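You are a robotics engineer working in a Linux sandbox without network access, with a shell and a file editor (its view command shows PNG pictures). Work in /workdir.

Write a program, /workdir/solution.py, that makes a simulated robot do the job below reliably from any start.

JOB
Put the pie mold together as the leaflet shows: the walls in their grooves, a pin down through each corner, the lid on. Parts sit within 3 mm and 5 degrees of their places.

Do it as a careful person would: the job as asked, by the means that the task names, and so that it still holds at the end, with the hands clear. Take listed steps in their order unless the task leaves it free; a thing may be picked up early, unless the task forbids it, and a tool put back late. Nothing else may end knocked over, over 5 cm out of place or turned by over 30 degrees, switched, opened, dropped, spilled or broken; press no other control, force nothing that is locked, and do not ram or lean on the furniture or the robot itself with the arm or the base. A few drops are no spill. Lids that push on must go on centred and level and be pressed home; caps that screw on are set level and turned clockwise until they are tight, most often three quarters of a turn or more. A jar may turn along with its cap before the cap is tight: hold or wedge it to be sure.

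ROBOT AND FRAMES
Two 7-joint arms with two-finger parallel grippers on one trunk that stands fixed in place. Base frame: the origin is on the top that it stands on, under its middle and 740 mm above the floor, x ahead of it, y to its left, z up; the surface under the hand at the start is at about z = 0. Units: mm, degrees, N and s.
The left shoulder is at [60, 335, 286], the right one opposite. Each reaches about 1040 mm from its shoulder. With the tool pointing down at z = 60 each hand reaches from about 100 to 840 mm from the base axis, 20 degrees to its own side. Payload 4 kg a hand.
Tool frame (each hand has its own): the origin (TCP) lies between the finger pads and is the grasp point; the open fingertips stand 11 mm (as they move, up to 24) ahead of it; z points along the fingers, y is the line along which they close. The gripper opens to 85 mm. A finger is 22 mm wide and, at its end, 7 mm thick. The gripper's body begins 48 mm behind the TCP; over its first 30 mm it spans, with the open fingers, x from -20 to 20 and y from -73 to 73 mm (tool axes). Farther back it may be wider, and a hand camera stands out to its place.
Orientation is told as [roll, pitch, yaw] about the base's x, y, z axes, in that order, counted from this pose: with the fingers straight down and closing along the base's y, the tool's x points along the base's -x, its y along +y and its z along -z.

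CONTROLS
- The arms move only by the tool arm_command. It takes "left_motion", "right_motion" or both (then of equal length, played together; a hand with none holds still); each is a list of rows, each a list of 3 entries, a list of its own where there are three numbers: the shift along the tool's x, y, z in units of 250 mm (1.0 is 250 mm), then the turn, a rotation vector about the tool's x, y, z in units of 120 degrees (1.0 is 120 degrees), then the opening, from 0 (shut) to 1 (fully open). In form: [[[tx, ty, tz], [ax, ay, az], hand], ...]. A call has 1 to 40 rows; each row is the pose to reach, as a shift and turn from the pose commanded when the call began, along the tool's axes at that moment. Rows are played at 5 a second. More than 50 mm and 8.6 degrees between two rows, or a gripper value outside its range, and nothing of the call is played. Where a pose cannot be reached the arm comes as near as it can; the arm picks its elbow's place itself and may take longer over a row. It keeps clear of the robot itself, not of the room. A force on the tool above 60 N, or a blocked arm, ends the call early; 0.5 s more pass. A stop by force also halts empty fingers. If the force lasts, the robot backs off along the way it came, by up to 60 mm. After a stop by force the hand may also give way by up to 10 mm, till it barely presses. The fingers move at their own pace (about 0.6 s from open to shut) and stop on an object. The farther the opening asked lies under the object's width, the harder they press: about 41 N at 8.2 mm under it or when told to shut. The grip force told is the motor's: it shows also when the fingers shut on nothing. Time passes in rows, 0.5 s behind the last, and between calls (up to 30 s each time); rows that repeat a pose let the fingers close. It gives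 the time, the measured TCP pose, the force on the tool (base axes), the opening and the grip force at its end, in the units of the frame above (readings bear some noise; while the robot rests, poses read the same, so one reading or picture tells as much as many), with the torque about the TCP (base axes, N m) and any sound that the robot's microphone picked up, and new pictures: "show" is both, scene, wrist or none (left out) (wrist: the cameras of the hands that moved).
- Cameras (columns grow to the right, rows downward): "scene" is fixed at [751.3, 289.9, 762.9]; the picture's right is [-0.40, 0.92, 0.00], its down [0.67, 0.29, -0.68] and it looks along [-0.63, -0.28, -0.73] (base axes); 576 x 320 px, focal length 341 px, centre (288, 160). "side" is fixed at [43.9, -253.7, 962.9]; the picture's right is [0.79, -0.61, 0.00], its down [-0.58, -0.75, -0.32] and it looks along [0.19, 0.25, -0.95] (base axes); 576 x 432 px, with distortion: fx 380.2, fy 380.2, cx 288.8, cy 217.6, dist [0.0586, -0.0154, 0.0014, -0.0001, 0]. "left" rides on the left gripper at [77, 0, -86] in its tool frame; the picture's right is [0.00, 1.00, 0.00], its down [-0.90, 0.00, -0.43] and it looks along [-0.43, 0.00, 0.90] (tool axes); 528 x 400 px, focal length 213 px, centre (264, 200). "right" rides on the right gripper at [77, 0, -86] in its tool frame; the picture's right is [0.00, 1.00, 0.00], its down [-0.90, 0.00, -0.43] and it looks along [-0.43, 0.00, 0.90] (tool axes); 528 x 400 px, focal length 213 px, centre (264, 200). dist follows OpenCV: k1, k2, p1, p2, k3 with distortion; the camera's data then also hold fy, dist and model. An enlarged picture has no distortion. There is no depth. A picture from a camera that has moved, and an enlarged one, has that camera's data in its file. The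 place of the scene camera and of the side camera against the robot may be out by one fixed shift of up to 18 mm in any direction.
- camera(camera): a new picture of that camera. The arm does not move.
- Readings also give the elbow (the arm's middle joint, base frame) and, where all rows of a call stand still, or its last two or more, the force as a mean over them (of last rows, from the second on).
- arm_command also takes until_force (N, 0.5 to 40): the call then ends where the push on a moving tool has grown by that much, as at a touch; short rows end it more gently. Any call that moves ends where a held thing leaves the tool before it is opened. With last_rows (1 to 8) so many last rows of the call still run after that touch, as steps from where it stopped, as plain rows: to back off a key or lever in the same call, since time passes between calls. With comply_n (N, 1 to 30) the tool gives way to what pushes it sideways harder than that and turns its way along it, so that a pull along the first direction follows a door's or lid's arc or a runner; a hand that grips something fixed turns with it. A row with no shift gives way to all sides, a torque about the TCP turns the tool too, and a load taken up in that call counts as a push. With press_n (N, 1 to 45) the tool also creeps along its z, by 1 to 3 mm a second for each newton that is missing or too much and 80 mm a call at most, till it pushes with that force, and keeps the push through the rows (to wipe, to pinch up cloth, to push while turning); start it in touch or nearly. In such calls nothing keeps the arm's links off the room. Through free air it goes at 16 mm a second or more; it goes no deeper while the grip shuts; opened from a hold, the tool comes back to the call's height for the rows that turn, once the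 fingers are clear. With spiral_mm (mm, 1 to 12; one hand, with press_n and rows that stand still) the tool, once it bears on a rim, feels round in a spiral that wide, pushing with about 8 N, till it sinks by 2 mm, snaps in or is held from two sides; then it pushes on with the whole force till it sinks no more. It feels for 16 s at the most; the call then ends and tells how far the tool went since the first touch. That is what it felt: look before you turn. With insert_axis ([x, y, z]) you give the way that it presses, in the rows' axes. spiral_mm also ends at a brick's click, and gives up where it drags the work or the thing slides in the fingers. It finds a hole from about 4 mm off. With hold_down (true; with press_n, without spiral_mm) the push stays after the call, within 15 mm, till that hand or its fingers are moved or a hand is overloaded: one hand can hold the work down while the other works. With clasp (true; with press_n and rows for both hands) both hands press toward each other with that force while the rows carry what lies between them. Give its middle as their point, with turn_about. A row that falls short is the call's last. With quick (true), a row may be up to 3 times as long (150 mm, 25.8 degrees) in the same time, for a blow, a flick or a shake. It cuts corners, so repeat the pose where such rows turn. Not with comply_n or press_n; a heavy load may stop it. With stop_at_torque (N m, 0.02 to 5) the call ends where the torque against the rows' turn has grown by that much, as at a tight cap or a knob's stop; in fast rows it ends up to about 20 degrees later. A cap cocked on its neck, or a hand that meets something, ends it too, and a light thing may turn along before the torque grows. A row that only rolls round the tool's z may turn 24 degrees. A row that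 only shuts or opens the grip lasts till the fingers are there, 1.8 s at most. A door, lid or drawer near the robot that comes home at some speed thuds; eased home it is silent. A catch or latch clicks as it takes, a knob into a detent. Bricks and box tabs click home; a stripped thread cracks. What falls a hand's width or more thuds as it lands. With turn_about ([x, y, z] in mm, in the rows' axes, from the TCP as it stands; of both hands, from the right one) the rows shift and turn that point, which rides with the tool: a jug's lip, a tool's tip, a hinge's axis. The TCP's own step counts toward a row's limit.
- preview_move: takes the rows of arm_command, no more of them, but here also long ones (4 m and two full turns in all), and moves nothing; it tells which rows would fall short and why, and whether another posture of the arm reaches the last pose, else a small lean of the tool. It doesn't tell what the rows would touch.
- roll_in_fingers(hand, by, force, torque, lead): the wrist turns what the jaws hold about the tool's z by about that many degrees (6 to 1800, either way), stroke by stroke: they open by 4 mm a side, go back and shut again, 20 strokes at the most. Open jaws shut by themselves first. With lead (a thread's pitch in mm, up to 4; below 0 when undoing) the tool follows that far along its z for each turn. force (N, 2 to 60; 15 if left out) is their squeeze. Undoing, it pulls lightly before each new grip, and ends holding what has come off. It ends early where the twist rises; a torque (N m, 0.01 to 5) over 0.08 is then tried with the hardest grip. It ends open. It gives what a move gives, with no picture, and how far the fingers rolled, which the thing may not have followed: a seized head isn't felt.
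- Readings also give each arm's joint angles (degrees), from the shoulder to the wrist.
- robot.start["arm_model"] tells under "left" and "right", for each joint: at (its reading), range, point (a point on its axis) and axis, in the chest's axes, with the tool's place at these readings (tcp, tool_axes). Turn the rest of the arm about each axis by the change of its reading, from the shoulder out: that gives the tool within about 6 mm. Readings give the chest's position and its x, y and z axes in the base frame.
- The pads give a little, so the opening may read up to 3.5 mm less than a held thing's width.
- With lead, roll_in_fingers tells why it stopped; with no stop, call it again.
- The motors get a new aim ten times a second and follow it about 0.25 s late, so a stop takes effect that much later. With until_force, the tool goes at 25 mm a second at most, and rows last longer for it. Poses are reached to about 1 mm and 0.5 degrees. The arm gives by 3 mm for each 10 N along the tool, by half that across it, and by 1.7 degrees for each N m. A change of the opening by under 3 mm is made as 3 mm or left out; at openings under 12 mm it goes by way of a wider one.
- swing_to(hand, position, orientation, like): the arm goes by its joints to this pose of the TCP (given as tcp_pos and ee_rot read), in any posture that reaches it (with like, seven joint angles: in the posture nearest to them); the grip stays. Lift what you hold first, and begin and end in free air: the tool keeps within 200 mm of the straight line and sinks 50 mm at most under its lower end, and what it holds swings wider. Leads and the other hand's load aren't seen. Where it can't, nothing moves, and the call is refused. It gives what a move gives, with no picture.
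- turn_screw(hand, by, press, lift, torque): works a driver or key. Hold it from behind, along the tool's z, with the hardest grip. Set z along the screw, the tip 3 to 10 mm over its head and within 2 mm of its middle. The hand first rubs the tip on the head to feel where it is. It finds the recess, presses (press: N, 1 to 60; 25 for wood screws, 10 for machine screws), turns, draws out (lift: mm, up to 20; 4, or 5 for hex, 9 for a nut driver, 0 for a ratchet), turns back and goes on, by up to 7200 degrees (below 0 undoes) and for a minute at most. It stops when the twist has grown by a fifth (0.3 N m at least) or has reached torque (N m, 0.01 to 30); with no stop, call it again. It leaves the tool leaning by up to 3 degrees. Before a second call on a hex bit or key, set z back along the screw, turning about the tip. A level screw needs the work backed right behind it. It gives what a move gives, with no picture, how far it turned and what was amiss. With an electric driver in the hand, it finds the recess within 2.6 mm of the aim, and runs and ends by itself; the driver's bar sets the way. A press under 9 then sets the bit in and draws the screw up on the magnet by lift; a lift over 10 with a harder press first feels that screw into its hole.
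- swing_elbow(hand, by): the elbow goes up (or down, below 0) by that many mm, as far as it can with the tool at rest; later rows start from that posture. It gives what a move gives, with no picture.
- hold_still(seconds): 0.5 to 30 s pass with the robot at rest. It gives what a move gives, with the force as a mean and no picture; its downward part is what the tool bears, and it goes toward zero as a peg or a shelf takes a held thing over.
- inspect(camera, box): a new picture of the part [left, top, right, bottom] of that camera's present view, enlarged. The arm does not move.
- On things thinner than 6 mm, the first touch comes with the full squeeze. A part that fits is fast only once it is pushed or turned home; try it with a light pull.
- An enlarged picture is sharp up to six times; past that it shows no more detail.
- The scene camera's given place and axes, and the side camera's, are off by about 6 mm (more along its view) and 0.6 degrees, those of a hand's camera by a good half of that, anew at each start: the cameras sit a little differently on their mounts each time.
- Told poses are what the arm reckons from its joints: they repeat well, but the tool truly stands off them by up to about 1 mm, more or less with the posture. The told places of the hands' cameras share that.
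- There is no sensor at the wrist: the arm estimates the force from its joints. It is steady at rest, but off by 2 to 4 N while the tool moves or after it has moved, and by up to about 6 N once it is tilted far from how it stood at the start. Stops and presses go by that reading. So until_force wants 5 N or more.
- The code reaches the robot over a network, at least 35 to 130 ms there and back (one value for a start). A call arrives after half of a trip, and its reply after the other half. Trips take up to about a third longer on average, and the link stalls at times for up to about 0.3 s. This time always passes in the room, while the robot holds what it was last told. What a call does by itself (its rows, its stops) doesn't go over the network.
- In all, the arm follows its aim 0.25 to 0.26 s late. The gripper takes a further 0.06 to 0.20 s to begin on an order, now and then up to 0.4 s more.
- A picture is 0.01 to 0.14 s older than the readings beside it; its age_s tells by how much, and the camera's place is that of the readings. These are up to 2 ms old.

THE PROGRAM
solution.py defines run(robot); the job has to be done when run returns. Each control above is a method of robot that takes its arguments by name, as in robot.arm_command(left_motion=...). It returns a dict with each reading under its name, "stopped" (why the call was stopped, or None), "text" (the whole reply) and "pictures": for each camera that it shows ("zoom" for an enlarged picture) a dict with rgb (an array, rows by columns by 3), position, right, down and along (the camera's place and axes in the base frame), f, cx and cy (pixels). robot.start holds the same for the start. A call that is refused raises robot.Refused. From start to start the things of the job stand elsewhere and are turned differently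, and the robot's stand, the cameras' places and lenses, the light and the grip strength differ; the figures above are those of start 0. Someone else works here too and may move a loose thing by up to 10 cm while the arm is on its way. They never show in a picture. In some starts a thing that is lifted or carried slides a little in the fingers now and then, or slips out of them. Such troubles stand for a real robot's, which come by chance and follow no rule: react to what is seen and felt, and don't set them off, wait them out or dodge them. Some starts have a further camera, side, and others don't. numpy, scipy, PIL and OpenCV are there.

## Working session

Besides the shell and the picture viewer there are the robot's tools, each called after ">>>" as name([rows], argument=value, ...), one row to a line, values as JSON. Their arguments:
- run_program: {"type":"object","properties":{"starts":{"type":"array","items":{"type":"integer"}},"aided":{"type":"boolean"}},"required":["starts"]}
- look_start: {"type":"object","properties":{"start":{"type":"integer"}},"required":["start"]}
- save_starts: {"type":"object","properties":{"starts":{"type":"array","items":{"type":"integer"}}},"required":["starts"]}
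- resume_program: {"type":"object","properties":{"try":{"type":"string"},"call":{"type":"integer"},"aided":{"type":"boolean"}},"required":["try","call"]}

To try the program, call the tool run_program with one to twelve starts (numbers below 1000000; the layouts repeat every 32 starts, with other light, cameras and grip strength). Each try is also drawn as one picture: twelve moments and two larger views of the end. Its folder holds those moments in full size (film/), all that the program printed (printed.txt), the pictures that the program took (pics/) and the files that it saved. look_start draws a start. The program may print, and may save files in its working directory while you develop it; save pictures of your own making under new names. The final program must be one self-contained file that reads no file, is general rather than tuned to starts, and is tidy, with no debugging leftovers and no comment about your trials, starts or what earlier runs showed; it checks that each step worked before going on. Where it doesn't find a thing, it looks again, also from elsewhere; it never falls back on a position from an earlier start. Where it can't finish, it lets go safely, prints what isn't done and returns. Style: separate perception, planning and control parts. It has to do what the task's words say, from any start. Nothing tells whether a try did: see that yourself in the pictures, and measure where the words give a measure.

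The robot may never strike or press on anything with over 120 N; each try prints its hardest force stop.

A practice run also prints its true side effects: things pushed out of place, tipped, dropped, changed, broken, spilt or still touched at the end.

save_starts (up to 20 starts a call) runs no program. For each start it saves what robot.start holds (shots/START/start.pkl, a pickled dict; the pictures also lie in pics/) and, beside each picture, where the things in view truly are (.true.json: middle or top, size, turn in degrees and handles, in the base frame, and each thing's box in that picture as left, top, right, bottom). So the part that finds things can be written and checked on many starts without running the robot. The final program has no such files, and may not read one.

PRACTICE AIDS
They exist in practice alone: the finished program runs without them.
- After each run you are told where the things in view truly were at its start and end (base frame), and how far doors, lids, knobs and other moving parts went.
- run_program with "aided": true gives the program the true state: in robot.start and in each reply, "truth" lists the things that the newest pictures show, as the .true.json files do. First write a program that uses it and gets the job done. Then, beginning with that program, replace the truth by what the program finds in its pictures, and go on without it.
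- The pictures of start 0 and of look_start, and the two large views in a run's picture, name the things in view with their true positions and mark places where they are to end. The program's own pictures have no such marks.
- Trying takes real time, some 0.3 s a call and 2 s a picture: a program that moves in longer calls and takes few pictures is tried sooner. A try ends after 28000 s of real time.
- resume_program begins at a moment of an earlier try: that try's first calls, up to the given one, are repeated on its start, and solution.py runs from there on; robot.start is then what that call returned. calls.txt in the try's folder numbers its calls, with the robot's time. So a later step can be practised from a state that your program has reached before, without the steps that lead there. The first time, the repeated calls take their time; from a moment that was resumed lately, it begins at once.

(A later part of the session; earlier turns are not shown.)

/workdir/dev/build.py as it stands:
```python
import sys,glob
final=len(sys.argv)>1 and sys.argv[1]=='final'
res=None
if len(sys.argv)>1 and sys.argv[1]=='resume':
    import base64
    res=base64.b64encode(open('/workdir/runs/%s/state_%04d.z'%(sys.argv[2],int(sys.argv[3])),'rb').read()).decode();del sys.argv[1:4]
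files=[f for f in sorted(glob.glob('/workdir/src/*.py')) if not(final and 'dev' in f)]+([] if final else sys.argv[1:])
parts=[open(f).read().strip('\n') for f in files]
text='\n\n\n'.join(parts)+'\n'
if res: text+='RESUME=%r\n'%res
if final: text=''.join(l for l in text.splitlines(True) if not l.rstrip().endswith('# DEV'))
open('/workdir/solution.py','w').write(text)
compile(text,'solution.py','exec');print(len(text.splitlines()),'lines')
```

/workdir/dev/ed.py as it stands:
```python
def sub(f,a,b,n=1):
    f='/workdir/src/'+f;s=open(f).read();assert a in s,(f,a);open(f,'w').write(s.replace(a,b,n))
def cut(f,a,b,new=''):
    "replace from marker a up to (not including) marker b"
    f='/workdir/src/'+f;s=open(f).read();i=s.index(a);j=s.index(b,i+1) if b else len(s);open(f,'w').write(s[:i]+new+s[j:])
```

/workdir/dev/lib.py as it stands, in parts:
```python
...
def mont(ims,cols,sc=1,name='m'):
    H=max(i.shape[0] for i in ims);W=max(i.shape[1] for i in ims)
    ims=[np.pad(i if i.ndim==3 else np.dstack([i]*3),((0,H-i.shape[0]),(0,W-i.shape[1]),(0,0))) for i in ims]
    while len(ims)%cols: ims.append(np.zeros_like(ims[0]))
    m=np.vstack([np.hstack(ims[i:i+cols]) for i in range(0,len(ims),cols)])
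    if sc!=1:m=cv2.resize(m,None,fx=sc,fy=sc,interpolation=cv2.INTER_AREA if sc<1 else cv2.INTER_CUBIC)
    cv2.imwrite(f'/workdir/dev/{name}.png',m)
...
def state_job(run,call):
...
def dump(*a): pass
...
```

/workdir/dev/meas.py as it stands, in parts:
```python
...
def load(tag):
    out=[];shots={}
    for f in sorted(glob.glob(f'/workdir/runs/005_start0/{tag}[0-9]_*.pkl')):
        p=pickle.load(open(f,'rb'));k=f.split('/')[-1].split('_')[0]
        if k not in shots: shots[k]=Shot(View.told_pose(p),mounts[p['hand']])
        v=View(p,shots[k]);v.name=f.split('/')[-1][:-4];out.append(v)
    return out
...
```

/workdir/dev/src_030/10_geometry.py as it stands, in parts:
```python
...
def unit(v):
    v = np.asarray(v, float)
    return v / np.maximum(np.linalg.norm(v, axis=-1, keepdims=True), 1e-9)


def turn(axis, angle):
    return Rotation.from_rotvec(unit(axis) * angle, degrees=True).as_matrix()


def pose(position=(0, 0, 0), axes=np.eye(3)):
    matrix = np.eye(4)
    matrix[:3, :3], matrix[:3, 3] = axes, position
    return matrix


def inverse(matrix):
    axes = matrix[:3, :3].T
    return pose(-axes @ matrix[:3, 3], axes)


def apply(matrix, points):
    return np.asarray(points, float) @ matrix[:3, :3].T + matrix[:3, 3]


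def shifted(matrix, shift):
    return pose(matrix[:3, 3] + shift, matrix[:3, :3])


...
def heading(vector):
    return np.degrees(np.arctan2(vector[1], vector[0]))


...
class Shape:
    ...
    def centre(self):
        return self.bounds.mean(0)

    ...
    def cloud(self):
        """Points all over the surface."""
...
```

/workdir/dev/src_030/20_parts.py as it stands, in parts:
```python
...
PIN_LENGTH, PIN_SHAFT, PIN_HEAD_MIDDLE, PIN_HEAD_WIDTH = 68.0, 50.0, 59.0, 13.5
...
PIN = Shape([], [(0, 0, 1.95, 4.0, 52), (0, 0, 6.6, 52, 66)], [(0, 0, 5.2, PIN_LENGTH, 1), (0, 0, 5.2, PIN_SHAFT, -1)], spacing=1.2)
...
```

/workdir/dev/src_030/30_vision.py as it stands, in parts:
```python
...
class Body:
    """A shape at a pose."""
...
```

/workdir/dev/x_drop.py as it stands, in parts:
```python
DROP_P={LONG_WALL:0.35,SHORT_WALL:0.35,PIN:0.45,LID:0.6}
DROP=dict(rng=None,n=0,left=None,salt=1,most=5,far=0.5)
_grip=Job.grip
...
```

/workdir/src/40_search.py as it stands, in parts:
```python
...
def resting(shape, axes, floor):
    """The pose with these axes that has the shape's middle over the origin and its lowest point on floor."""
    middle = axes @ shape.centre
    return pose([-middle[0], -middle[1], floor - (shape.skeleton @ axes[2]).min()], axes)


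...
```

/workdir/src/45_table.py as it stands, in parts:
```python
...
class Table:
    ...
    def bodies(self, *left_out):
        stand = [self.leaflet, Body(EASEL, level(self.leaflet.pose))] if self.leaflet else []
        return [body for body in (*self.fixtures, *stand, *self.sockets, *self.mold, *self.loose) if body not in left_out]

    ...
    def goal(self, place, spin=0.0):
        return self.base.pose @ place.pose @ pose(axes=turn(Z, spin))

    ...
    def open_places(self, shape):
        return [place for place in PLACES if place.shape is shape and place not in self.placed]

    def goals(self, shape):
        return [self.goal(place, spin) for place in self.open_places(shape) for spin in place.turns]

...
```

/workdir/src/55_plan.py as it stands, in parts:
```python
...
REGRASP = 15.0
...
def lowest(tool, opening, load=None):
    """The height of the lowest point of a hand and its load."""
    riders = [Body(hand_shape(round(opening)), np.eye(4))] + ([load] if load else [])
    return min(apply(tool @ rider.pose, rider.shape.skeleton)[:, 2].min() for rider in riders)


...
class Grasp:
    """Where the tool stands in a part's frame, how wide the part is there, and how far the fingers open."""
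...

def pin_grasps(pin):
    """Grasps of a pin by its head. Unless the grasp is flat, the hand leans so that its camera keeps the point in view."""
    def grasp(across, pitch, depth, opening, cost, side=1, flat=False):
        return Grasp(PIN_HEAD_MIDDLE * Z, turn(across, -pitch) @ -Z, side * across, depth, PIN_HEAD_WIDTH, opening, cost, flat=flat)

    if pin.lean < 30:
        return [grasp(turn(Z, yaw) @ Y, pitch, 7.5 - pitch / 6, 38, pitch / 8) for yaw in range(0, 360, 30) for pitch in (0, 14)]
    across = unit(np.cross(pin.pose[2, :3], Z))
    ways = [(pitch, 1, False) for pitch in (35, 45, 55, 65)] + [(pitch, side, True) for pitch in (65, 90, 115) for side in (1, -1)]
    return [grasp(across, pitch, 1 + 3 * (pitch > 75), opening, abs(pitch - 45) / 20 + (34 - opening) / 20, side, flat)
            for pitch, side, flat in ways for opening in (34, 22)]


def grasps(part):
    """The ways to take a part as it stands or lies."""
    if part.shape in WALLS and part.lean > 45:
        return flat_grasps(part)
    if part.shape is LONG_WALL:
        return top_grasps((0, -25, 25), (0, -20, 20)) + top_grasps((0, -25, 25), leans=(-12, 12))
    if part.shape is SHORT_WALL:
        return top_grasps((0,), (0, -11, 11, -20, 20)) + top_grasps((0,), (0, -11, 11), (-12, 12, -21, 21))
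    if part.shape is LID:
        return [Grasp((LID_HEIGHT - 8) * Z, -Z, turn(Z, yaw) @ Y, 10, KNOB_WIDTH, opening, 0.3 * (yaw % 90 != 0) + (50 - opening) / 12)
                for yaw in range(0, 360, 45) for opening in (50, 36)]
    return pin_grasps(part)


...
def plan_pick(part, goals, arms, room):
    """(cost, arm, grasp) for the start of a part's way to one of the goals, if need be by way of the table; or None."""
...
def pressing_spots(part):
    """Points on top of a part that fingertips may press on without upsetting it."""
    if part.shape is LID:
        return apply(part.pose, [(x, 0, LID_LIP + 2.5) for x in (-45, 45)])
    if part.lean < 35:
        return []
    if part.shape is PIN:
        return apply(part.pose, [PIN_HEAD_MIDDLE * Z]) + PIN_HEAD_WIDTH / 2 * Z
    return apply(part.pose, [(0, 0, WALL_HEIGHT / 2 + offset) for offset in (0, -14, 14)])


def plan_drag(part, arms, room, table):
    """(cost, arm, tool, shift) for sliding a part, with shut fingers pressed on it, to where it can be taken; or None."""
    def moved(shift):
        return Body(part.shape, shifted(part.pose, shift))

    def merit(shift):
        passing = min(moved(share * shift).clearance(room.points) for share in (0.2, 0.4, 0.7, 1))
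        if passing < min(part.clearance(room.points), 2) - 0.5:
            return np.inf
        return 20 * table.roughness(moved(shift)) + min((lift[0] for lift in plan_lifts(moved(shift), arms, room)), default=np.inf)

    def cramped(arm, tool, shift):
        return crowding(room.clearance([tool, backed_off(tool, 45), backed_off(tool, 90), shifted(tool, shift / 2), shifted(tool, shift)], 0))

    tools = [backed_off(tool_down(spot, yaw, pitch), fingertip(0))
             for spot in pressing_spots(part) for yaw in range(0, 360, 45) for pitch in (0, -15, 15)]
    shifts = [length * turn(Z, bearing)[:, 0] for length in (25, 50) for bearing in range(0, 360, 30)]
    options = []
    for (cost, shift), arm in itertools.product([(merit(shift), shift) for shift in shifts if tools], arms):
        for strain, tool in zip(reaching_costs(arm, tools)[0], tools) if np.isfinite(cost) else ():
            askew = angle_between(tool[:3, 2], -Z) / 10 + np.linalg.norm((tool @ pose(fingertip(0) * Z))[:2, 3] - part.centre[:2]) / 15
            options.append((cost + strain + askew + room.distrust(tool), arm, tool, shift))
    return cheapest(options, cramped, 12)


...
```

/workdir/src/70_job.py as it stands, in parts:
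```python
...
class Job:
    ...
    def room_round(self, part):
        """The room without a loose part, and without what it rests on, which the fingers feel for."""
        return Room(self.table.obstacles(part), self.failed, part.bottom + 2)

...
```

```bash
cat /tmp/bash_jobs.1000/3b0b1ecae78a/stdout | cut -c1-120 | head -120; cat /tmp/bash_jobs.1000/3b0b1ecae78a/stderr
```

```text
pin Counter({'via': 131, 'drag': 100, 'direct': 78, 'NONE': 75})
drag 025_start50 420 pin c=[451.2 142.    6. ] yaw=51.4 tilt=88.0 12 base
NONE 025_start50 473 pin c=[491.5 120.2   6. ] yaw=94.6 tilt=88.0 3 base
NONE 025_start50 473 pin c=[318.5  43.8   6. ] yaw=68.4 tilt=88.0 2 SOCKET
NONE 025_start50 473 pin c=[414.5 -12.9   6. ] yaw=-113.6 tilt=88.0 1 base
NONE 025_start50 528 pin c=[633.8  80.7   6. ] yaw=99.6 tilt=88.0 3 SOCKET
NONE 025_start50 528 pin c=[704.2  43.7   6. ] yaw=-148.3 tilt=88.0 12 SOCKET
NONE 025_start50 528 pin c=[659.7  64.    6. ] yaw=134.9 tilt=88.0 5 SOCKET
drag 025_start50 585 pin c=[623.8 112.3   6. ] yaw=52.9 tilt=88.0 8 SOCKET
NONE 025_start50 585 pin c=[649.8  54.6   6. ] yaw=2.5 tilt=88.0 3 SOCKET
NONE 025_start50 585 pin c=[639.5 112.5   6. ] yaw=119.3 tilt=88.0 4 SOCKET
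NONE 025_start51 517 pin c=[ 232.4 -123.3    6. ] yaw=50.1 tilt=88.0 5 SOCKET
NONE 025_start51 517 pin c=[ 220.  -114.7    6. ] yaw=-128.4 tilt=88.0 4 SOCKET
drag 025_start51 517 pin c=[341.5  48.    6. ] yaw=-152.8 tilt=88.0 1 lid
drag 025_start51 517 pin c=[ 258.6 -152.7    6. ] yaw=-86.1 tilt=88.0 9 SOCKET
NONE 025_start51 517 pin c=[ 256.3 -105.3    6. ] yaw=-56.0 tilt=88.0 8 SOCKET
drag 025_start51 517 pin c=[190.1 -26.7   6. ] yaw=166.1 tilt=88.0 10 base
drag 025_start51 573 pin c=[286.6 149.    6. ] yaw=-35.3 tilt=88.0 9 SOCKET
drag 025_start51 573 pin c=[260.8 138.3   6. ] yaw=-129.3 tilt=88.0 15 base
drag 025_start51 573 pin c=[308.1 150.7   6. ] yaw=-62.1 tilt=88.0 27 base
NONE 025_start51 573 pin c=[ 239.8 -122.1    6. ] yaw=174.3 tilt=88.0 15 SOCKET
drag 025_start51 573 pin c=[260.5 181.5   6. ] yaw=161.3 tilt=88.0 9 SOCKET
NONE 025_start51 629 pin c=[265.3 -93.4   6. ] yaw=114.7 tilt=88.0 2 base
drag 025_start51 629 pin c=[ 308.7 -144.6    6. ] yaw=167.4 tilt=88.0 16 lid
drag 025_start51 629 pin c=[160.  -68.9   6. ] yaw=-3.1 tilt=88.0 43 SOCKET
NONE 025_start51 629 pin c=[ 187.6 -163.7    6. ] yaw=168.4 tilt=88.0 1 SOCKET
drag 025_start51 681 pin c=[179.7 143.6   6. ] yaw=115.2 tilt=88.0 24 SOCKET
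NONE 025_start51 681 pin c=[208.3 153.    6. ] yaw=130.3 tilt=88.0 2 SOCKET
drag 025_start51 681 pin c=[162.9  48.    6. ] yaw=23.2 tilt=88.0 33 base
NONE 025_start53 417 pin c=[119.4 148.    6. ] yaw=142.5 tilt=88.0 8 base
drag 025_start53 417 pin c=[38.6 94.7  6. ] yaw=-149.0 tilt=88.0 34 TRUNK
drag 025_start53 417 pin c=[221.3 -46.2   6. ] yaw=-133.4 tilt=88.0 8 base
NONE 025_start53 417 pin c=[224.9 -55.1   6. ] yaw=143.2 tilt=88.0 2 SOCKET
NONE 025_start53 417 pin c=[218.3 224.4   6. ] yaw=-170.3 tilt=88.0 9 SOCKET
NONE 025_start53 472 pin c=[120.6  29.6   6. ] yaw=21.8 tilt=88.0 4 base
drag 025_start53 472 pin c=[222.3 -36.8   6. ] yaw=-89.4 tilt=88.0 19 base
drag 025_start53 472 pin c=[ 73.  -85.8   6. ] yaw=145.0 tilt=88.0 30 TRUNK
NONE 025_start53 526 pin c=[259.4 160.9   6. ] yaw=-11.5 tilt=88.0 1 base
drag 025_start53 526 pin c=[248.8 183.3   6. ] yaw=-146.2 tilt=88.0 11 base
NONE 025_start53 526 pin c=[241.7 215.8   6. ] yaw=-119.1 tilt=88.0 6 SOCKET
NONE 025_start53 526 pin c=[156.2 226.3   6. ] yaw=-32.7 tilt=88.0 1 SOCKET
drag 025_start53 526 pin c=[196.6 218.1   6. ] yaw=19.5 tilt=88.0 2 SOCKET
drag 025_start53 586 pin c=[175.5 317.7   6. ] yaw=-60.4 tilt=88.0 30 ARM_FOOT
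drag 025_start53 586 pin c=[205.  192.3   6. ] yaw=-136.8 tilt=88.0 6 base
drag 025_start53 586 pin c=[178.5 -48.8   6. ] yaw=-104.4 tilt=88.0 16 SOCKET
drag 025_start53 586 pin c=[291.4 110.    6. ] yaw=-178.9 tilt=88.0 38 base
drag 025_start54 402 pin c=[316.8 182.8   6. ] yaw=-25.9 tilt=88.0 2 base
drag 025_start54 402 pin c=[340.6 106.    6. ] yaw=24.8 tilt=88.0 24 base
NONE 025_start54 402 pin c=[222.6 179.4   6. ] yaw=104.7 tilt=88.0 14 base
NONE 025_start54 402 pin c=[280.1 214.8   6. ] yaw=13.6 tilt=88.0 4 SOCKET
drag 025_start54 402 pin c=[201.7 200.1   6. ] yaw=124.0 tilt=88.0 6 SOCKET
NONE 025_start54 457 pin c=[255.9 -56.    6. ] yaw=173.0 tilt=88.0 8 base
NONE 025_start54 457 pin c=[208.9 -44.4   6. ] yaw=64.3 tilt=88.0 12 SOCKET
drag 025_start54 457 pin c=[306.  -67.8   6. ] yaw=-144.5 tilt=88.0 15 SOCKET
drag 025_start54 457 pin c=[202.4   8.6   6. ] yaw=-129.8 tilt=88.0 12 base
NONE 025_start54 457 pin c=[258.3 -55.9   6. ] yaw=138.3 tilt=88.0 15 SOCKET
drag 025_start54 457 pin c=[243.  -53.1   6. ] yaw=-13.5 tilt=88.0 7 base
NONE 025_start54 511 pin c=[268.2 -63.1   6. ] yaw=101.6 tilt=88.0 4 SOCKET
drag 025_start54 511 pin c=[ 229.  -111.7    6. ] yaw=166.4 tilt=88.0 8 SOCKET
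NONE 025_start54 567 pin c=[136.3 281.    6. ] yaw=-87.0 tilt=88.0 5 ARM_FOOT
NONE 025_start54 567 pin c=[178.4 -83.1   6. ] yaw=54.7 tilt=88.0 5 SOCKET
drag 025_start54 567 pin c=[202.   30.6   6. ] yaw=-5.5 tilt=88.0 14 base
drag 025_start54 567 pin c=[198.7  -4.1   6. ] yaw=-142.7 tilt=88.0 25 base
NONE 025_start55 523 pin c=[262. -78.   6.] yaw=-167.9 tilt=88.0 2 SOCKET
drag 025_start55 523 pin c=[146.4 -31.1   6. ] yaw=173.3 tilt=88.0 22 base
drag 025_start55 523 pin c=[299.8 -41.2   6. ] yaw=-72.7 tilt=88.0 13 SOCKET
NONE 025_start55 577 pin c=[270.8 202.3   6. ] yaw=-144.2 tilt=88.0 15 SOCKET
drag 025_start55 577 pin c=[313.1  55.9   6. ] yaw=9.1 tilt=88.0 28 base
drag 025_start55 577 pin c=[229.8 204.3   6. ] yaw=97.5 tilt=88.0 23 SOCKET
drag 025_start55 577 pin c=[158.8 138.7   6. ] yaw=-40.4 tilt=88.0 8 base
NONE 025_start55 635 pin c=[196.7 -38.5   6. ] yaw=105.7 tilt=88.0 8 base
NONE 025_start55 635 pin c=[192.5 -26.5   6. ] yaw=75.6 tilt=88.0 8 base
drag 025_start55 635 pin c=[193.5 -70.4   6. ] yaw=-102.2 tilt=88.0 1 SOCKET
drag 025_start55 635 pin c=[163.2 -48.    6. ] yaw=148.0 tilt=88.0 5 base
drag 025_start55 691 pin c=[288.4 121.3   6. ] yaw=-3.5 tilt=88.0 1 base
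drag 025_start55 691 pin c=[179.  192.9   6. ] yaw=121.6 tilt=88.0 24 SOCKET
NONE 025_start55 691 pin c=[252.2 229.7   6. ] yaw=-69.3 tilt=88.0 1 SOCKET
drag 025_start56 710 pin c=[ 222.3 -171.1    6. ] yaw=105.7 tilt=88.0 18 SOCKET
drag 025_start56 710 pin c=[ 172.8 -119.     6. ] yaw=117.4 tilt=88.0 9 SOCKET
NONE 025_start56 710 pin c=[309.9 -16.3   6. ] yaw=0.2 tilt=88.0 3 base
NONE 025_start56 710 pin c=[ 303.2 -122.2    6. ] yaw=8.6 tilt=88.0 14 lid
NONE 025_start56 710 pin c=[ 236.8 -147.5    6. ] yaw=-167.8 tilt=88.0 1 SOCKET
NONE 025_start56 765 pin c=[212.6 169.1   6. ] yaw=49.9 tilt=88.0 12 SOCKET
drag 025_start56 765 pin c=[259.4 144.8   6. ] yaw=104.1 tilt=88.0 21 SOCKET
drag 025_start56 765 pin c=[263.1 139.2   6. ] yaw=-113.3 tilt=88.0 17 base
drag 025_start56 765 pin c=[277.4 172.3   6. ] yaw=-34.7 tilt=88.0 1 SOCKET
drag 025_start56 765 pin c=[274.2 169.8   6. ] yaw=-49.0 tilt=88.0 1 SOCKET
drag 025_start56 765 pin c=[265.9 177.2   6. ] yaw=56.6 tilt=88.0 4 SOCKET
drag 025_start56 824 pin c=[149.3  65.    6. ] yaw=28.0 tilt=88.0 38 base
drag 025_start56 824 pin c=[216.2 179.1   6. ] yaw=75.3 tilt=88.0 2 SOCKET
drag 025_start56 824 pin c=[285.1 153.5   6. ] yaw=-77.0 tilt=88.0 23 SOCKET
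drag 025_start56 880 pin c=[209.4 -79.7   6. ] yaw=-98.6 tilt=88.0 13 base
drag 025_start56 880 pin c=[ 308.6 -119.2    6. ] yaw=105.5 tilt=88.0 1 SOCKET
NONE 025_start57 866 pin c=[181.8  37.7   6. ] yaw=46.8 tilt=88.0 5 base
drag 025_start57 866 pin c=[ 322.9 -131.2    6. ] yaw=-168.7 tilt=88.0 14 lid
drag 025_start57 866 pin c=[205.9 -27.6   6. ] yaw=-14.5 tilt=88.0 2 base
NONE 025_start57 926 pin c=[230.6 202.7   6. ] yaw=98.8 tilt=88.0 19 base
NONE 025_start57 926 pin c=[165.  128.4   6. ] yaw=63.0 tilt=88.0 5 base
drag 025_start57 926 pin c=[323.3  -2.7   6. ] yaw=-13.6 tilt=88.0 4 lid
drag 025_start57 926 pin c=[347.3 246.1   6. ] yaw=-147.4 tilt=88.0 32 SOCKET
drag 025_start57 926 pin c=[202.4 263.3   6. ] yaw=104.9 tilt=88.0 10 SOCKET
drag 025_start57 980 pin c=[154.6  29.    6. ] yaw=152.0 tilt=88.0 35 base
NONE 025_start57 980 pin c=[235.6 -66.8   6. ] yaw=-117.8 tilt=88.0 3 SOCKET
NONE 025_start57 980 pin c=[250.2 -45.9   6. ] yaw=96.1 tilt=88.0 17 SOCKET
drag 025_start57 980 pin c=[164.1 -60.8   6. ] yaw=25.7 tilt=88.0 18 SOCKET
drag 025_start57 980 pin c=[263.3 -37.8   6. ] yaw=134.2 tilt=88.0 18 base
drag 025_start57 1032 pin c=[253.2 213.2   6. ] yaw=65.3 tilt=88.0 4 SOCKET
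NONE 025_start57 1032 pin c=[244.4 192.3   6. ] yaw=-71.8 tilt=88.0 1 base
drag 025_start58 481 pin c=[114.1  93.6   6. ] yaw=173.6 tilt=88.0 27 base
drag 025_start58 481 pin c=[261.9 -39.6   6. ] yaw=-164.3 tilt=88.0 3 lid
NONE 025_start58 481 pin c=[202.4  13.5   6. ] yaw=23.5 tilt=88.0 6 SOCKET
drag 025_start58 535 pin c=[110.6 133.9   6. ] yaw=-27.0 tilt=88.0 29 base
drag 025_start58 535 pin c=[109.7 165.5   6. ] yaw=126.8 tilt=88.0 19 base
drag 025_start58 535 pin c=[165.1   1.5   6. ] yaw=93.6 tilt=88.0 17 SOCKET
NONE 025_start58 596 pin c=[132.1 304.7   6. ] yaw=137.6 tilt=88.0 11 ARM_FOOT
drag 025_start58 596 pin c=[295.3 156.8   6. ] yaw=-148.1 tilt=88.0 19 base
drag 025_start58 596 pin c=[134.8 241.8   6. ] yaw=-35.0 tilt=88.0 23 SOCKET
drag 025_start58 596 pin c=[261.3 250.    6. ] yaw=15.8 tilt=88.0 5 base
NONE 025_start58 831 pin c=[191.4 270.4   6. ] yaw=-59.7 tilt=88.0 12 SOCKET
drag 025_start58 831 pin c=[267.6  96.2   6. ] yaw=153.6 tilt=88.0 13 base

real	11m6.965s
user	20m43.502s
sys	0m52.480s
```

```bash
cd /workdir; cat > dev/e.py <<'EOF'
exec(open('/workdir/dev/ed.py').read())
cut('55_plan.py',"def pin_grasps(pin):","def grasps(part):",'''def head_grasp(closing, pitch, depth, opening, cost):
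    """A grasp of a pin by its head. The hand leans only to its camera's side, so that the point stays in view."""
    return Grasp(PIN_HEAD_MIDDLE * Z, turn(closing, -pitch) @ -Z, closing, depth, PIN_HEAD_WIDTH, opening, cost)


def lying_pin_grasps(pin):
    """Slanting grasps by the head; and for tight spots flat ones by the head, by the shaft, or from end to end."""
    across = unit(np.cross(pin.pose[2, :3], Z))
    down = np.cross(across, Z)
    holds = [(PIN_HEAD_MIDDLE * Z, across, PIN_HEAD_WIDTH, 22, 0)]
    holds += [(height * Z, across, 2 * PIN.rods[0, 2], 14, 1) for height in (14, 25, 36)]
    holds += [(PIN_LENGTH / 2 * Z + offset * across, Z, PIN_LENGTH, 78, 2 + abs(offset) / 3) for offset in (0, -6, 6)]
    return [head_grasp(across, pitch, 1, opening, abs(pitch - 45) / 20 + (34 - opening) / 20) for pitch in (35, 45, 55, 65) for opening in (34, 22)] + [
        Grasp(pads, turn(closing, pitch) @ down, side * closing, 5 - abs(pitch) / 6, width, opening, cost + abs(pitch) / 20, flat=True)
        for pads, closing, width, opening, cost in holds for side in (1, -1) for pitch in (0, -12, 12, -25, 25)]


''')
sub('55_plan.py',"""    return pin_grasps(part)
""","""    if part.lean < 30:
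        return [head_grasp(turn(Z, yaw) @ Y, pitch, 7.5 - pitch / 6, 38, pitch / 8) for yaw in range(0, 360, 30) for pitch in (0, 14)]
    return lying_pin_grasps(part)
""")
EOF
python dev/e.py; cat > dev/t_mc2.py <<'EOF'
exec(open('/workdir/dev/lib.py').read())
import multiprocessing as mp,collections
want=sys.argv[1];drag='drag' in sys.argv
R=pickle.load(open('/workdir/dev/mc_%s.pkl'%want,'rb'))
def setup(r):
    _,run,call,P,*_=r
    job,T=state_job(run,call);t=job.table;t.__dict__.setdefault('phantoms',[])
    arm=next(a for a in job.arms if a.load);shape=arm.load.shape;arm.load=None
    for x in job.arms: x.parked=True
    if shape is PIN:
        for o in T:
            if o['name']=='mold parts board':
                c=apply(inverse(pose(o['centre'],turn(Z,o['yaw']))),apply(P,[PIN_HEAD_MIDDLE*Z]))[0]
                if abs(c[0])<o['size'][0]/2 and abs(c[1])<o['size'][1]/2: P=shifted(P,8*Z)
    b=Body(shape,P);t.loose.append(b)
    return job,t,b
def one(r):
    job,t,b=setup(r)
    if b.shape is PIN:
        opn=t.open_places(PIN);opn.sort(key=lambda p:-np.linalg.norm(t.goal(p)[:3,3]-b.centre))
        for p in opn[:-1]: t.placed[p]=Body(PIN,t.goal(p))
        t.loose=[p for p in t.loose if p.shape is not PIN or p is b]
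    room=job.room_round(b)
    p=plan_pick(b,t.goals(b.shape),job.arms,room)
    kind='NONE' if not p else 'direct' if p[0]<REGRASP else 'via %d'%p[2].width
    if not p and drag and plan_drag(b,job.arms,room,t): kind='drag'
    return kind
if __name__=='__main__':
    with mp.Pool(2) as P: K=P.map(one,R,4)
    print(want,collections.Counter(K));pickle.dump(K,open('/workdir/dev/mc_k.pkl','wb'))
EOF
python - <<'EOF'
exec(open('/workdir/dev/lib.py').read())
job,T=state_job('025_start50',420);print([o for o in T if 'board' in o['name']])
pin=Body(PIN,shifted(resting(PIN,turn(Z,64)@turn(Y,88),0),(104,-58,0)))
for g in grasps(pin)[6:20]+grasps(pin)[-5:]: 
    tool=pin.pose@g.entry;print(tool[:3,2].round(2),tool[:3,1].round(2),round(lowest(tool,g.width),1))
EOF
time python dev/t_mc2.py pin
```

```text
[{'name': 'mold parts board', 'centre': [250.0, 5.0, 17.0], 'size': [200.0, 210.0, 34.0], 'yaw': 180.0, 'tilt': 0, 'foot_top_z': [0.0, 34.0]}, {'name': 'mold parts board', 'centre': [740.0, 35.0, 17.0], 'size': [200.0, 210.0, 34.0], 'yaw': 179.0, 'tilt': 0, 'foot_top_z': [0.0, 34.0]}]
[-0.17 -0.35 -0.92] [-0.9   0.44  0.  ] 1.6
[-0.17 -0.35 -0.92] [-0.9   0.44  0.  ] 1.6
[ 0.02  0.03 -1.  ] [-0.9   0.44  0.  ] 1.5
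[ 0.11  0.22 -0.97] [-0.9   0.44  0.  ] 1.3
[-0.08 -0.16 -0.98] [-0.9   0.44  0.  ] 2.0
[ 0.2   0.41 -0.89] [-0.9   0.44  0.  ] 1.1
[-0.17 -0.35 -0.92] [-0.9   0.44  0.  ] 1.8
[ 0.02  0.03 -1.  ] [ 0.9  -0.44  0.  ] 1.5
[ 0.11  0.22 -0.97] [ 0.9  -0.44  0.  ] 1.3
[-0.08 -0.16 -0.98] [ 0.9  -0.44  0.  ] 2.0
[ 0.2   0.41 -0.89] [ 0.9  -0.44  0.  ] 1.1
[-0.17 -0.35 -0.92] [ 0.9  -0.44  0.  ] 1.8
[ 0.02  0.03 -1.  ] [-0.9   0.44  0.  ] -0.1
[ 0.11  0.22 -0.97] [-0.9   0.44  0.  ] -0.3
[ 0.02  0.03 -1.  ] [-0.44 -0.9  -0.03] -0.5
[ 0.2  -0.06 -0.98] [-0.44 -0.9  -0.03] -0.6
[-0.17  0.12 -0.98] [-0.44 -0.9  -0.03] -0.6
[ 0.39 -0.16 -0.91] [-0.44 -0.9  -0.03] -0.8
[-0.37  0.21 -0.91] [-0.44 -0.9  -0.03] -0.8
pin Counter({'via 13': 116, 'via 3': 98, 'direct': 74, 'via 68': 67, 'NONE': 29})
real	4m14.197s
user	8m2.894s
sys	0m18.789s
```

```bash
cd /workdir; cat > dev/t_mcplot.py <<'EOF'
exec(open('/workdir/dev/t_mc2.py').read().split("if __name__")[0])
K=pickle.load(open('/workdir/dev/mc_k.pkl','rb'));ims=[]
for i,(r,k) in enumerate(zip(R,K)):
    if k not in sys.argv[2].split(','): continue
    job,t,b=setup(r);im=np.full((260,260,3),255,np.uint8);c=b.centre[:2]
    for o in sorted(t.bodies(),key=lambda o:o is b):
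        for p in o.cloud[np.argsort(o.cloud[:,2])]:
            q=(130-(p[1]-c[1]),130-(p[0]-c[0]))
            cv2.circle(im,(int(q[0]),int(q[1])),1,(0,0,255) if o is b else (int(max(0,220-2*p[2])),)*3,-1)
    cv2.putText(im,'%d %s'%(i,c.round()),(3,12),0,0.45,(255,0,0),1);cv2.rectangle(im,(0,0),(259,259),(0,150,0));ims.append(im)
mont(ims[:36],6,0.9)
EOF
python dev/t_mcplot.py pin NONE
```

```text
(no output)
```

View /workdir/dev/m.png

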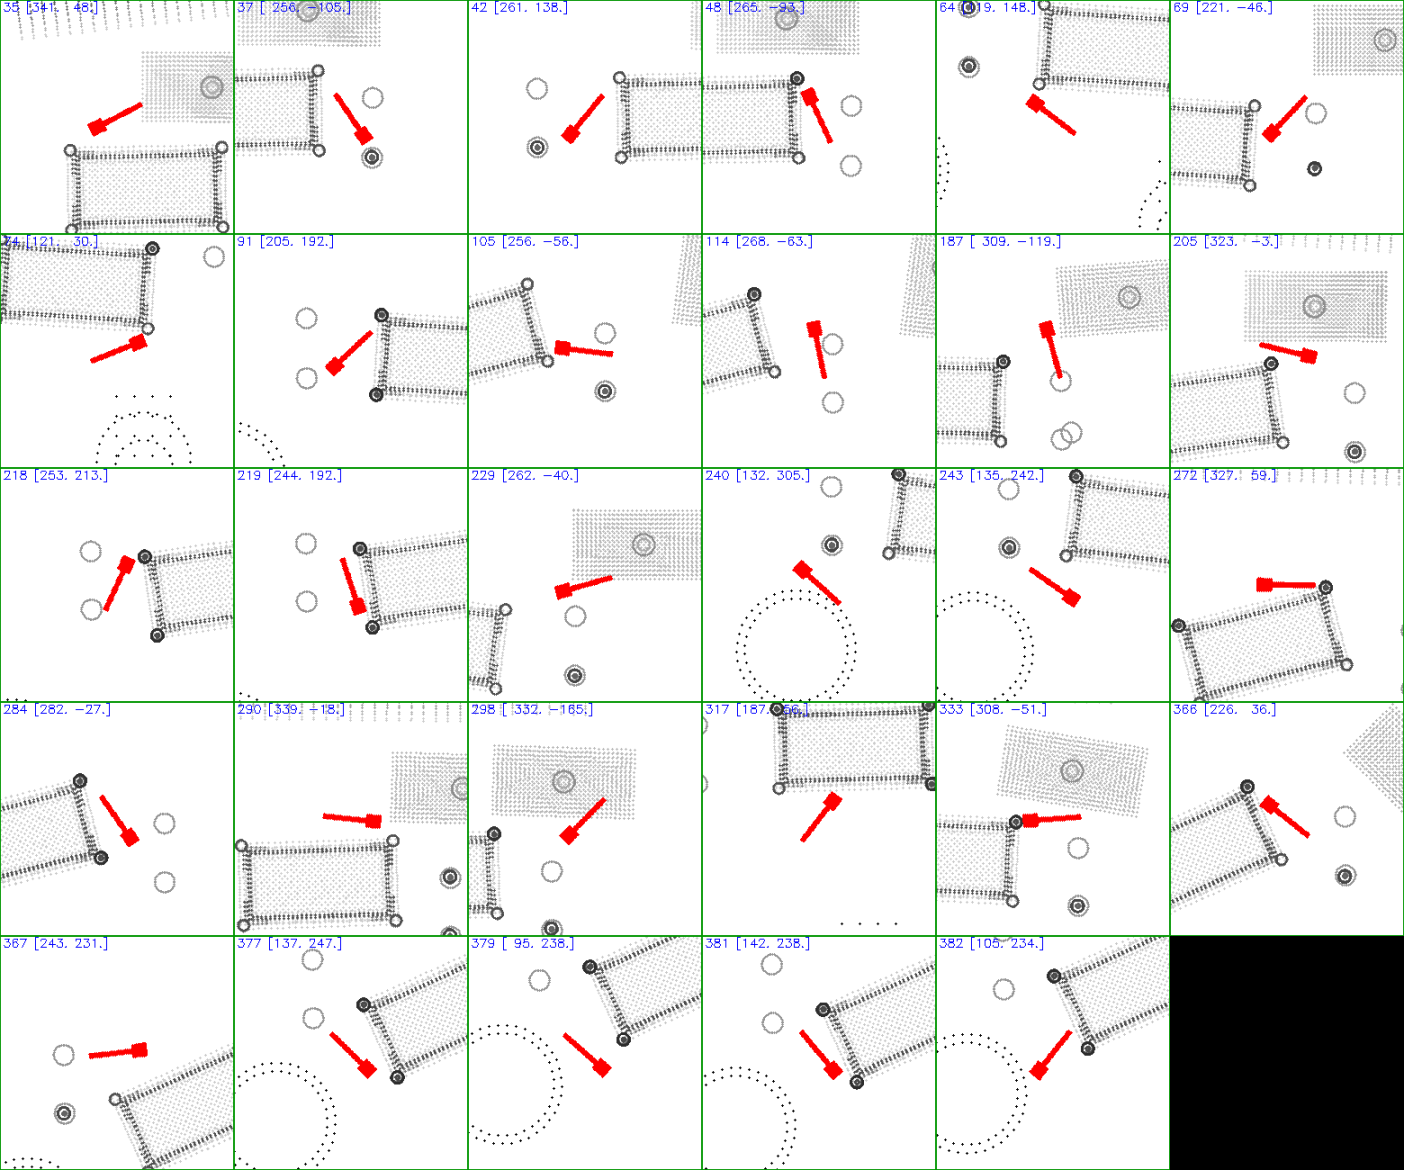

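```bash
cd /workdir; cat > dev/e.py <<'EOF'
exec(open('/workdir/dev/ed.py').read())
sub('55_plan.py',"""    shifts = [length * turn(Z, bearing)[:, 0] for length in (25, 50) for bearing in range(0, 360, 30)]
""","""    bearings = heading(part.pose[:3, 2]) + np.array([0, 180]) if part.shape is PIN else range(0, 360, 30)
    shifts = [length * turn(Z, bearing)[:, 0] for length in (15, 30, 50) for bearing in bearings]
""")
sub('55_plan.py','''to where it can be taken; or None."""
    def moved''','''to where it can be taken; or None.

    A pin slides only lengthwise; sideways it would roll out from under the fingers.
    """
    def moved''')
sub('55_plan.py',"for yaw in range(0, 360, 45) for pitch in (0, -15, 15)]","for yaw in range(0, 360, 30) for pitch in (0, -20, 20)]")
EOF
python dev/e.py; cat > dev/t1.py <<'EOF'
exec(open('/workdir/dev/t_mc2.py').read().split("if __name__")[0])
K=pickle.load(open('/workdir/dev/mc_k.pkl','rb'))
I=[i for i,k in enumerate(K) if k=='NONE']
with mp.Pool(2) as P: L=P.map(one,[R[i] for i in I],1)
print(list(zip(I,L)))
EOF
time python dev/t1.py pin drag
```

```text
[(35, 'drag'), (37, 'NONE'), (42, 'NONE'), (48, 'NONE'), (64, 'NONE'), (69, 'NONE'), (74, 'NONE'), (91, 'drag'), (105, 'drag'), (114, 'drag'), (187, 'drag'), (205, 'drag'), (218, 'drag'), (219, 'drag'), (229, 'drag'), (240, 'drag'), (243, 'drag'), (272, 'drag'), (284, 'drag'), (290, 'drag'), (298, 'drag'), (317, 'drag'), (333, 'NONE'), (366, 'NONE'), (367, 'drag'), (377, 'NONE'), (379, 'NONE'), (381, 'NONE'), (382, 'NONE')]
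real	2m43.567s
user	4m52.388s
sys	0m26.753s
```

```bash
cd /workdir; cat > dev/e.py <<'EOF'
exec(open('/workdir/dev/ed.py').read())
sub('55_plan.py',"""        return apply(part.pose, [PIN_HEAD_MIDDLE * Z]) + PIN_HEAD_WIDTH / 2 * Z
""","""        return apply(part.pose, [PIN_HEAD_MIDDLE * Z, 20 * Z]) + [PIN_HEAD_WIDTH / 2 * Z, 2 * Z]
""")
EOF
python dev/e.py; sed -i 's/kind=.drag. if plan_drag(b,job.arms,room,t) else .NONE./kind="NONE"/' dev/t_mc.py; (time python dev/t_mc.py long 5; time python dev/t_mc.py short 5;  time python dev/t_mc.py lid 8) 2>&1 | grep -v "^$\|user\|sys"
```

```text
long Counter({'direct': 88, 'via': 26, 'NONE': 11})
real	1m59.613s
short Counter({'direct': 87, 'via': 46, 'NONE': 12})
real	2m46.897s
lid Counter({'direct': 112})
real	0m22.362s
```

```bash
cd /workdir; cat > dev/t_mc3.py <<'EOF'
exec(open('/workdir/dev/t_mc2.py').read().split("if __name__")[0])
K=[r[0] for r in R]
I=[i for i,k in enumerate(K) if k=='NONE']
with mp.Pool(2) as P: L=P.map(one,[R[i] for i in I],1)
print(list(zip(I,L)))
for i,l in zip(I,L): K[i]=l
pickle.dump(K,open('/workdir/dev/mc_k.pkl','wb'))
EOF
time python dev/t_mc3.py long drag; python dev/t_mcplot.py long NONE,drag; cp dev/m.png dev/m1.png; python dev/t_mc3.py short drag; python dev/t_mcplot.py short NONE,drag; python -c "
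import cv2,numpy as np
cv2.imwrite('/workdir/dev/m.png',np.vstack([cv2.imread('/workdir/dev/m1.png'),cv2.imread('/workdir/dev/m.png')]))"
```

```text
[(10, 'drag'), (15, 'drag'), (27, 'NONE'), (31, 'drag'), (34, 'NONE'), (36, 'drag'), (54, 'drag'), (58, 'drag'), (80, 'drag'), (112, 'drag'), (113, 'drag')]
[(2, 'NONE'), (3, 'drag'), (24, 'drag'), (35, 'NONE'), (43, 'drag'), (55, 'drag'), (99, 'drag'), (102, 'NONE'), (104, 'NONE'), (140, 'NONE'), (142, 'drag'), (144, 'drag')]
real	3m7.418s
user	5m6.450s
sys	0m26.663s
```

View /workdir/dev/m.png

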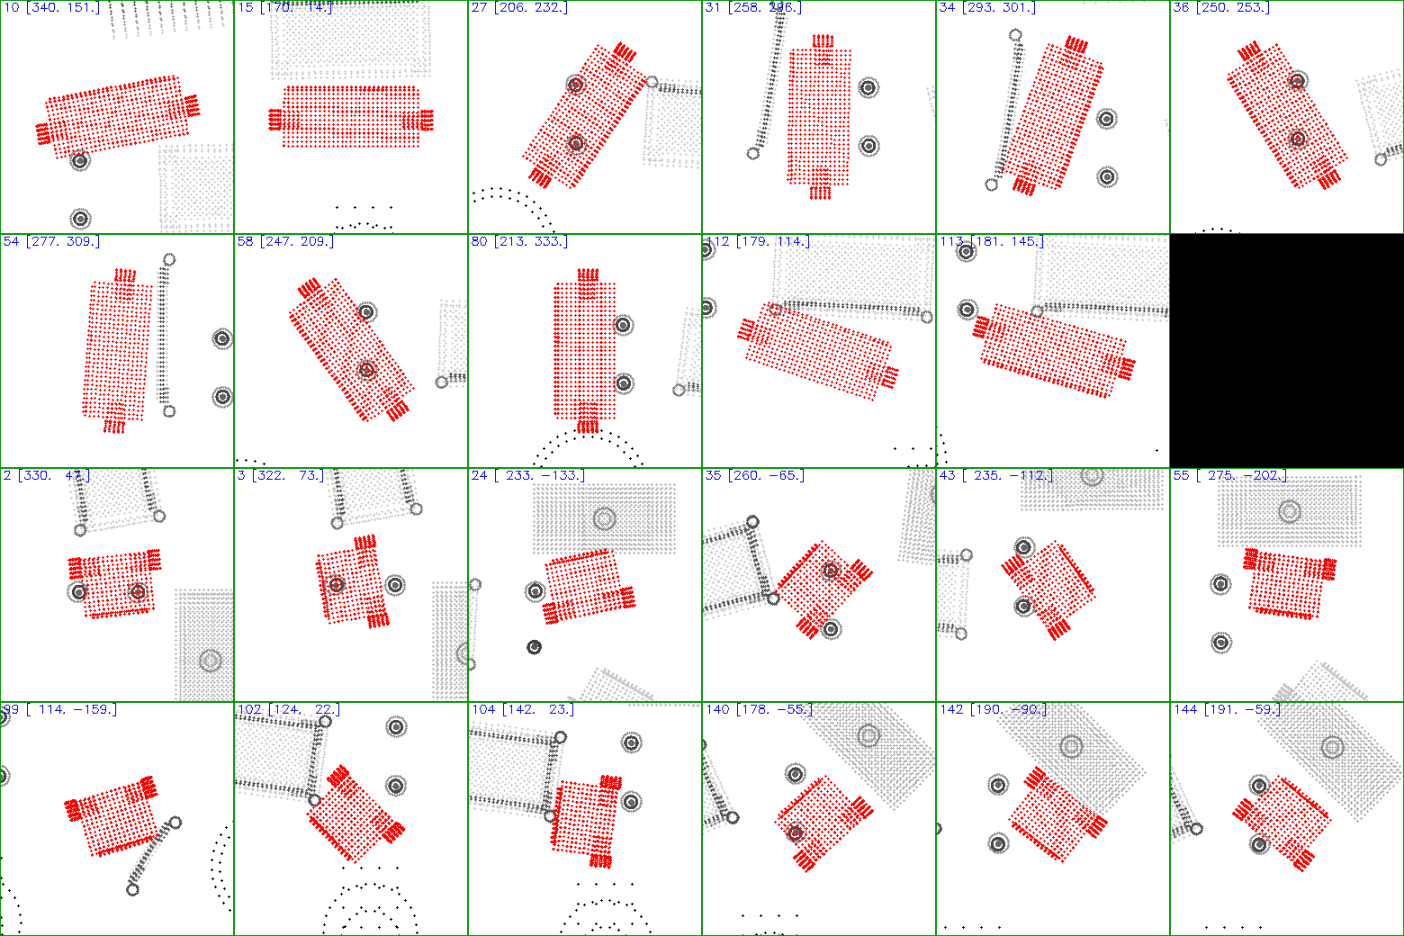

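```bash
cd /workdir; sed -i '1s/.*/DROP_P={LONG_WALL:0.12,SHORT_WALL:0.12,PIN:0.6,LID:0.4}/' dev/x_drop.py; sed -i 's/salt=1,most=5/salt=2,most=4/' dev/x_drop.py; python dev/lint.py; python dev/build.py dev/x_drop.py; rm -rf dev/src_031; cp -r src dev/src_031
```

```text
undefined set()
unused ['run']
attrs {'STOREY', 'CELL'}
2520 lines
```

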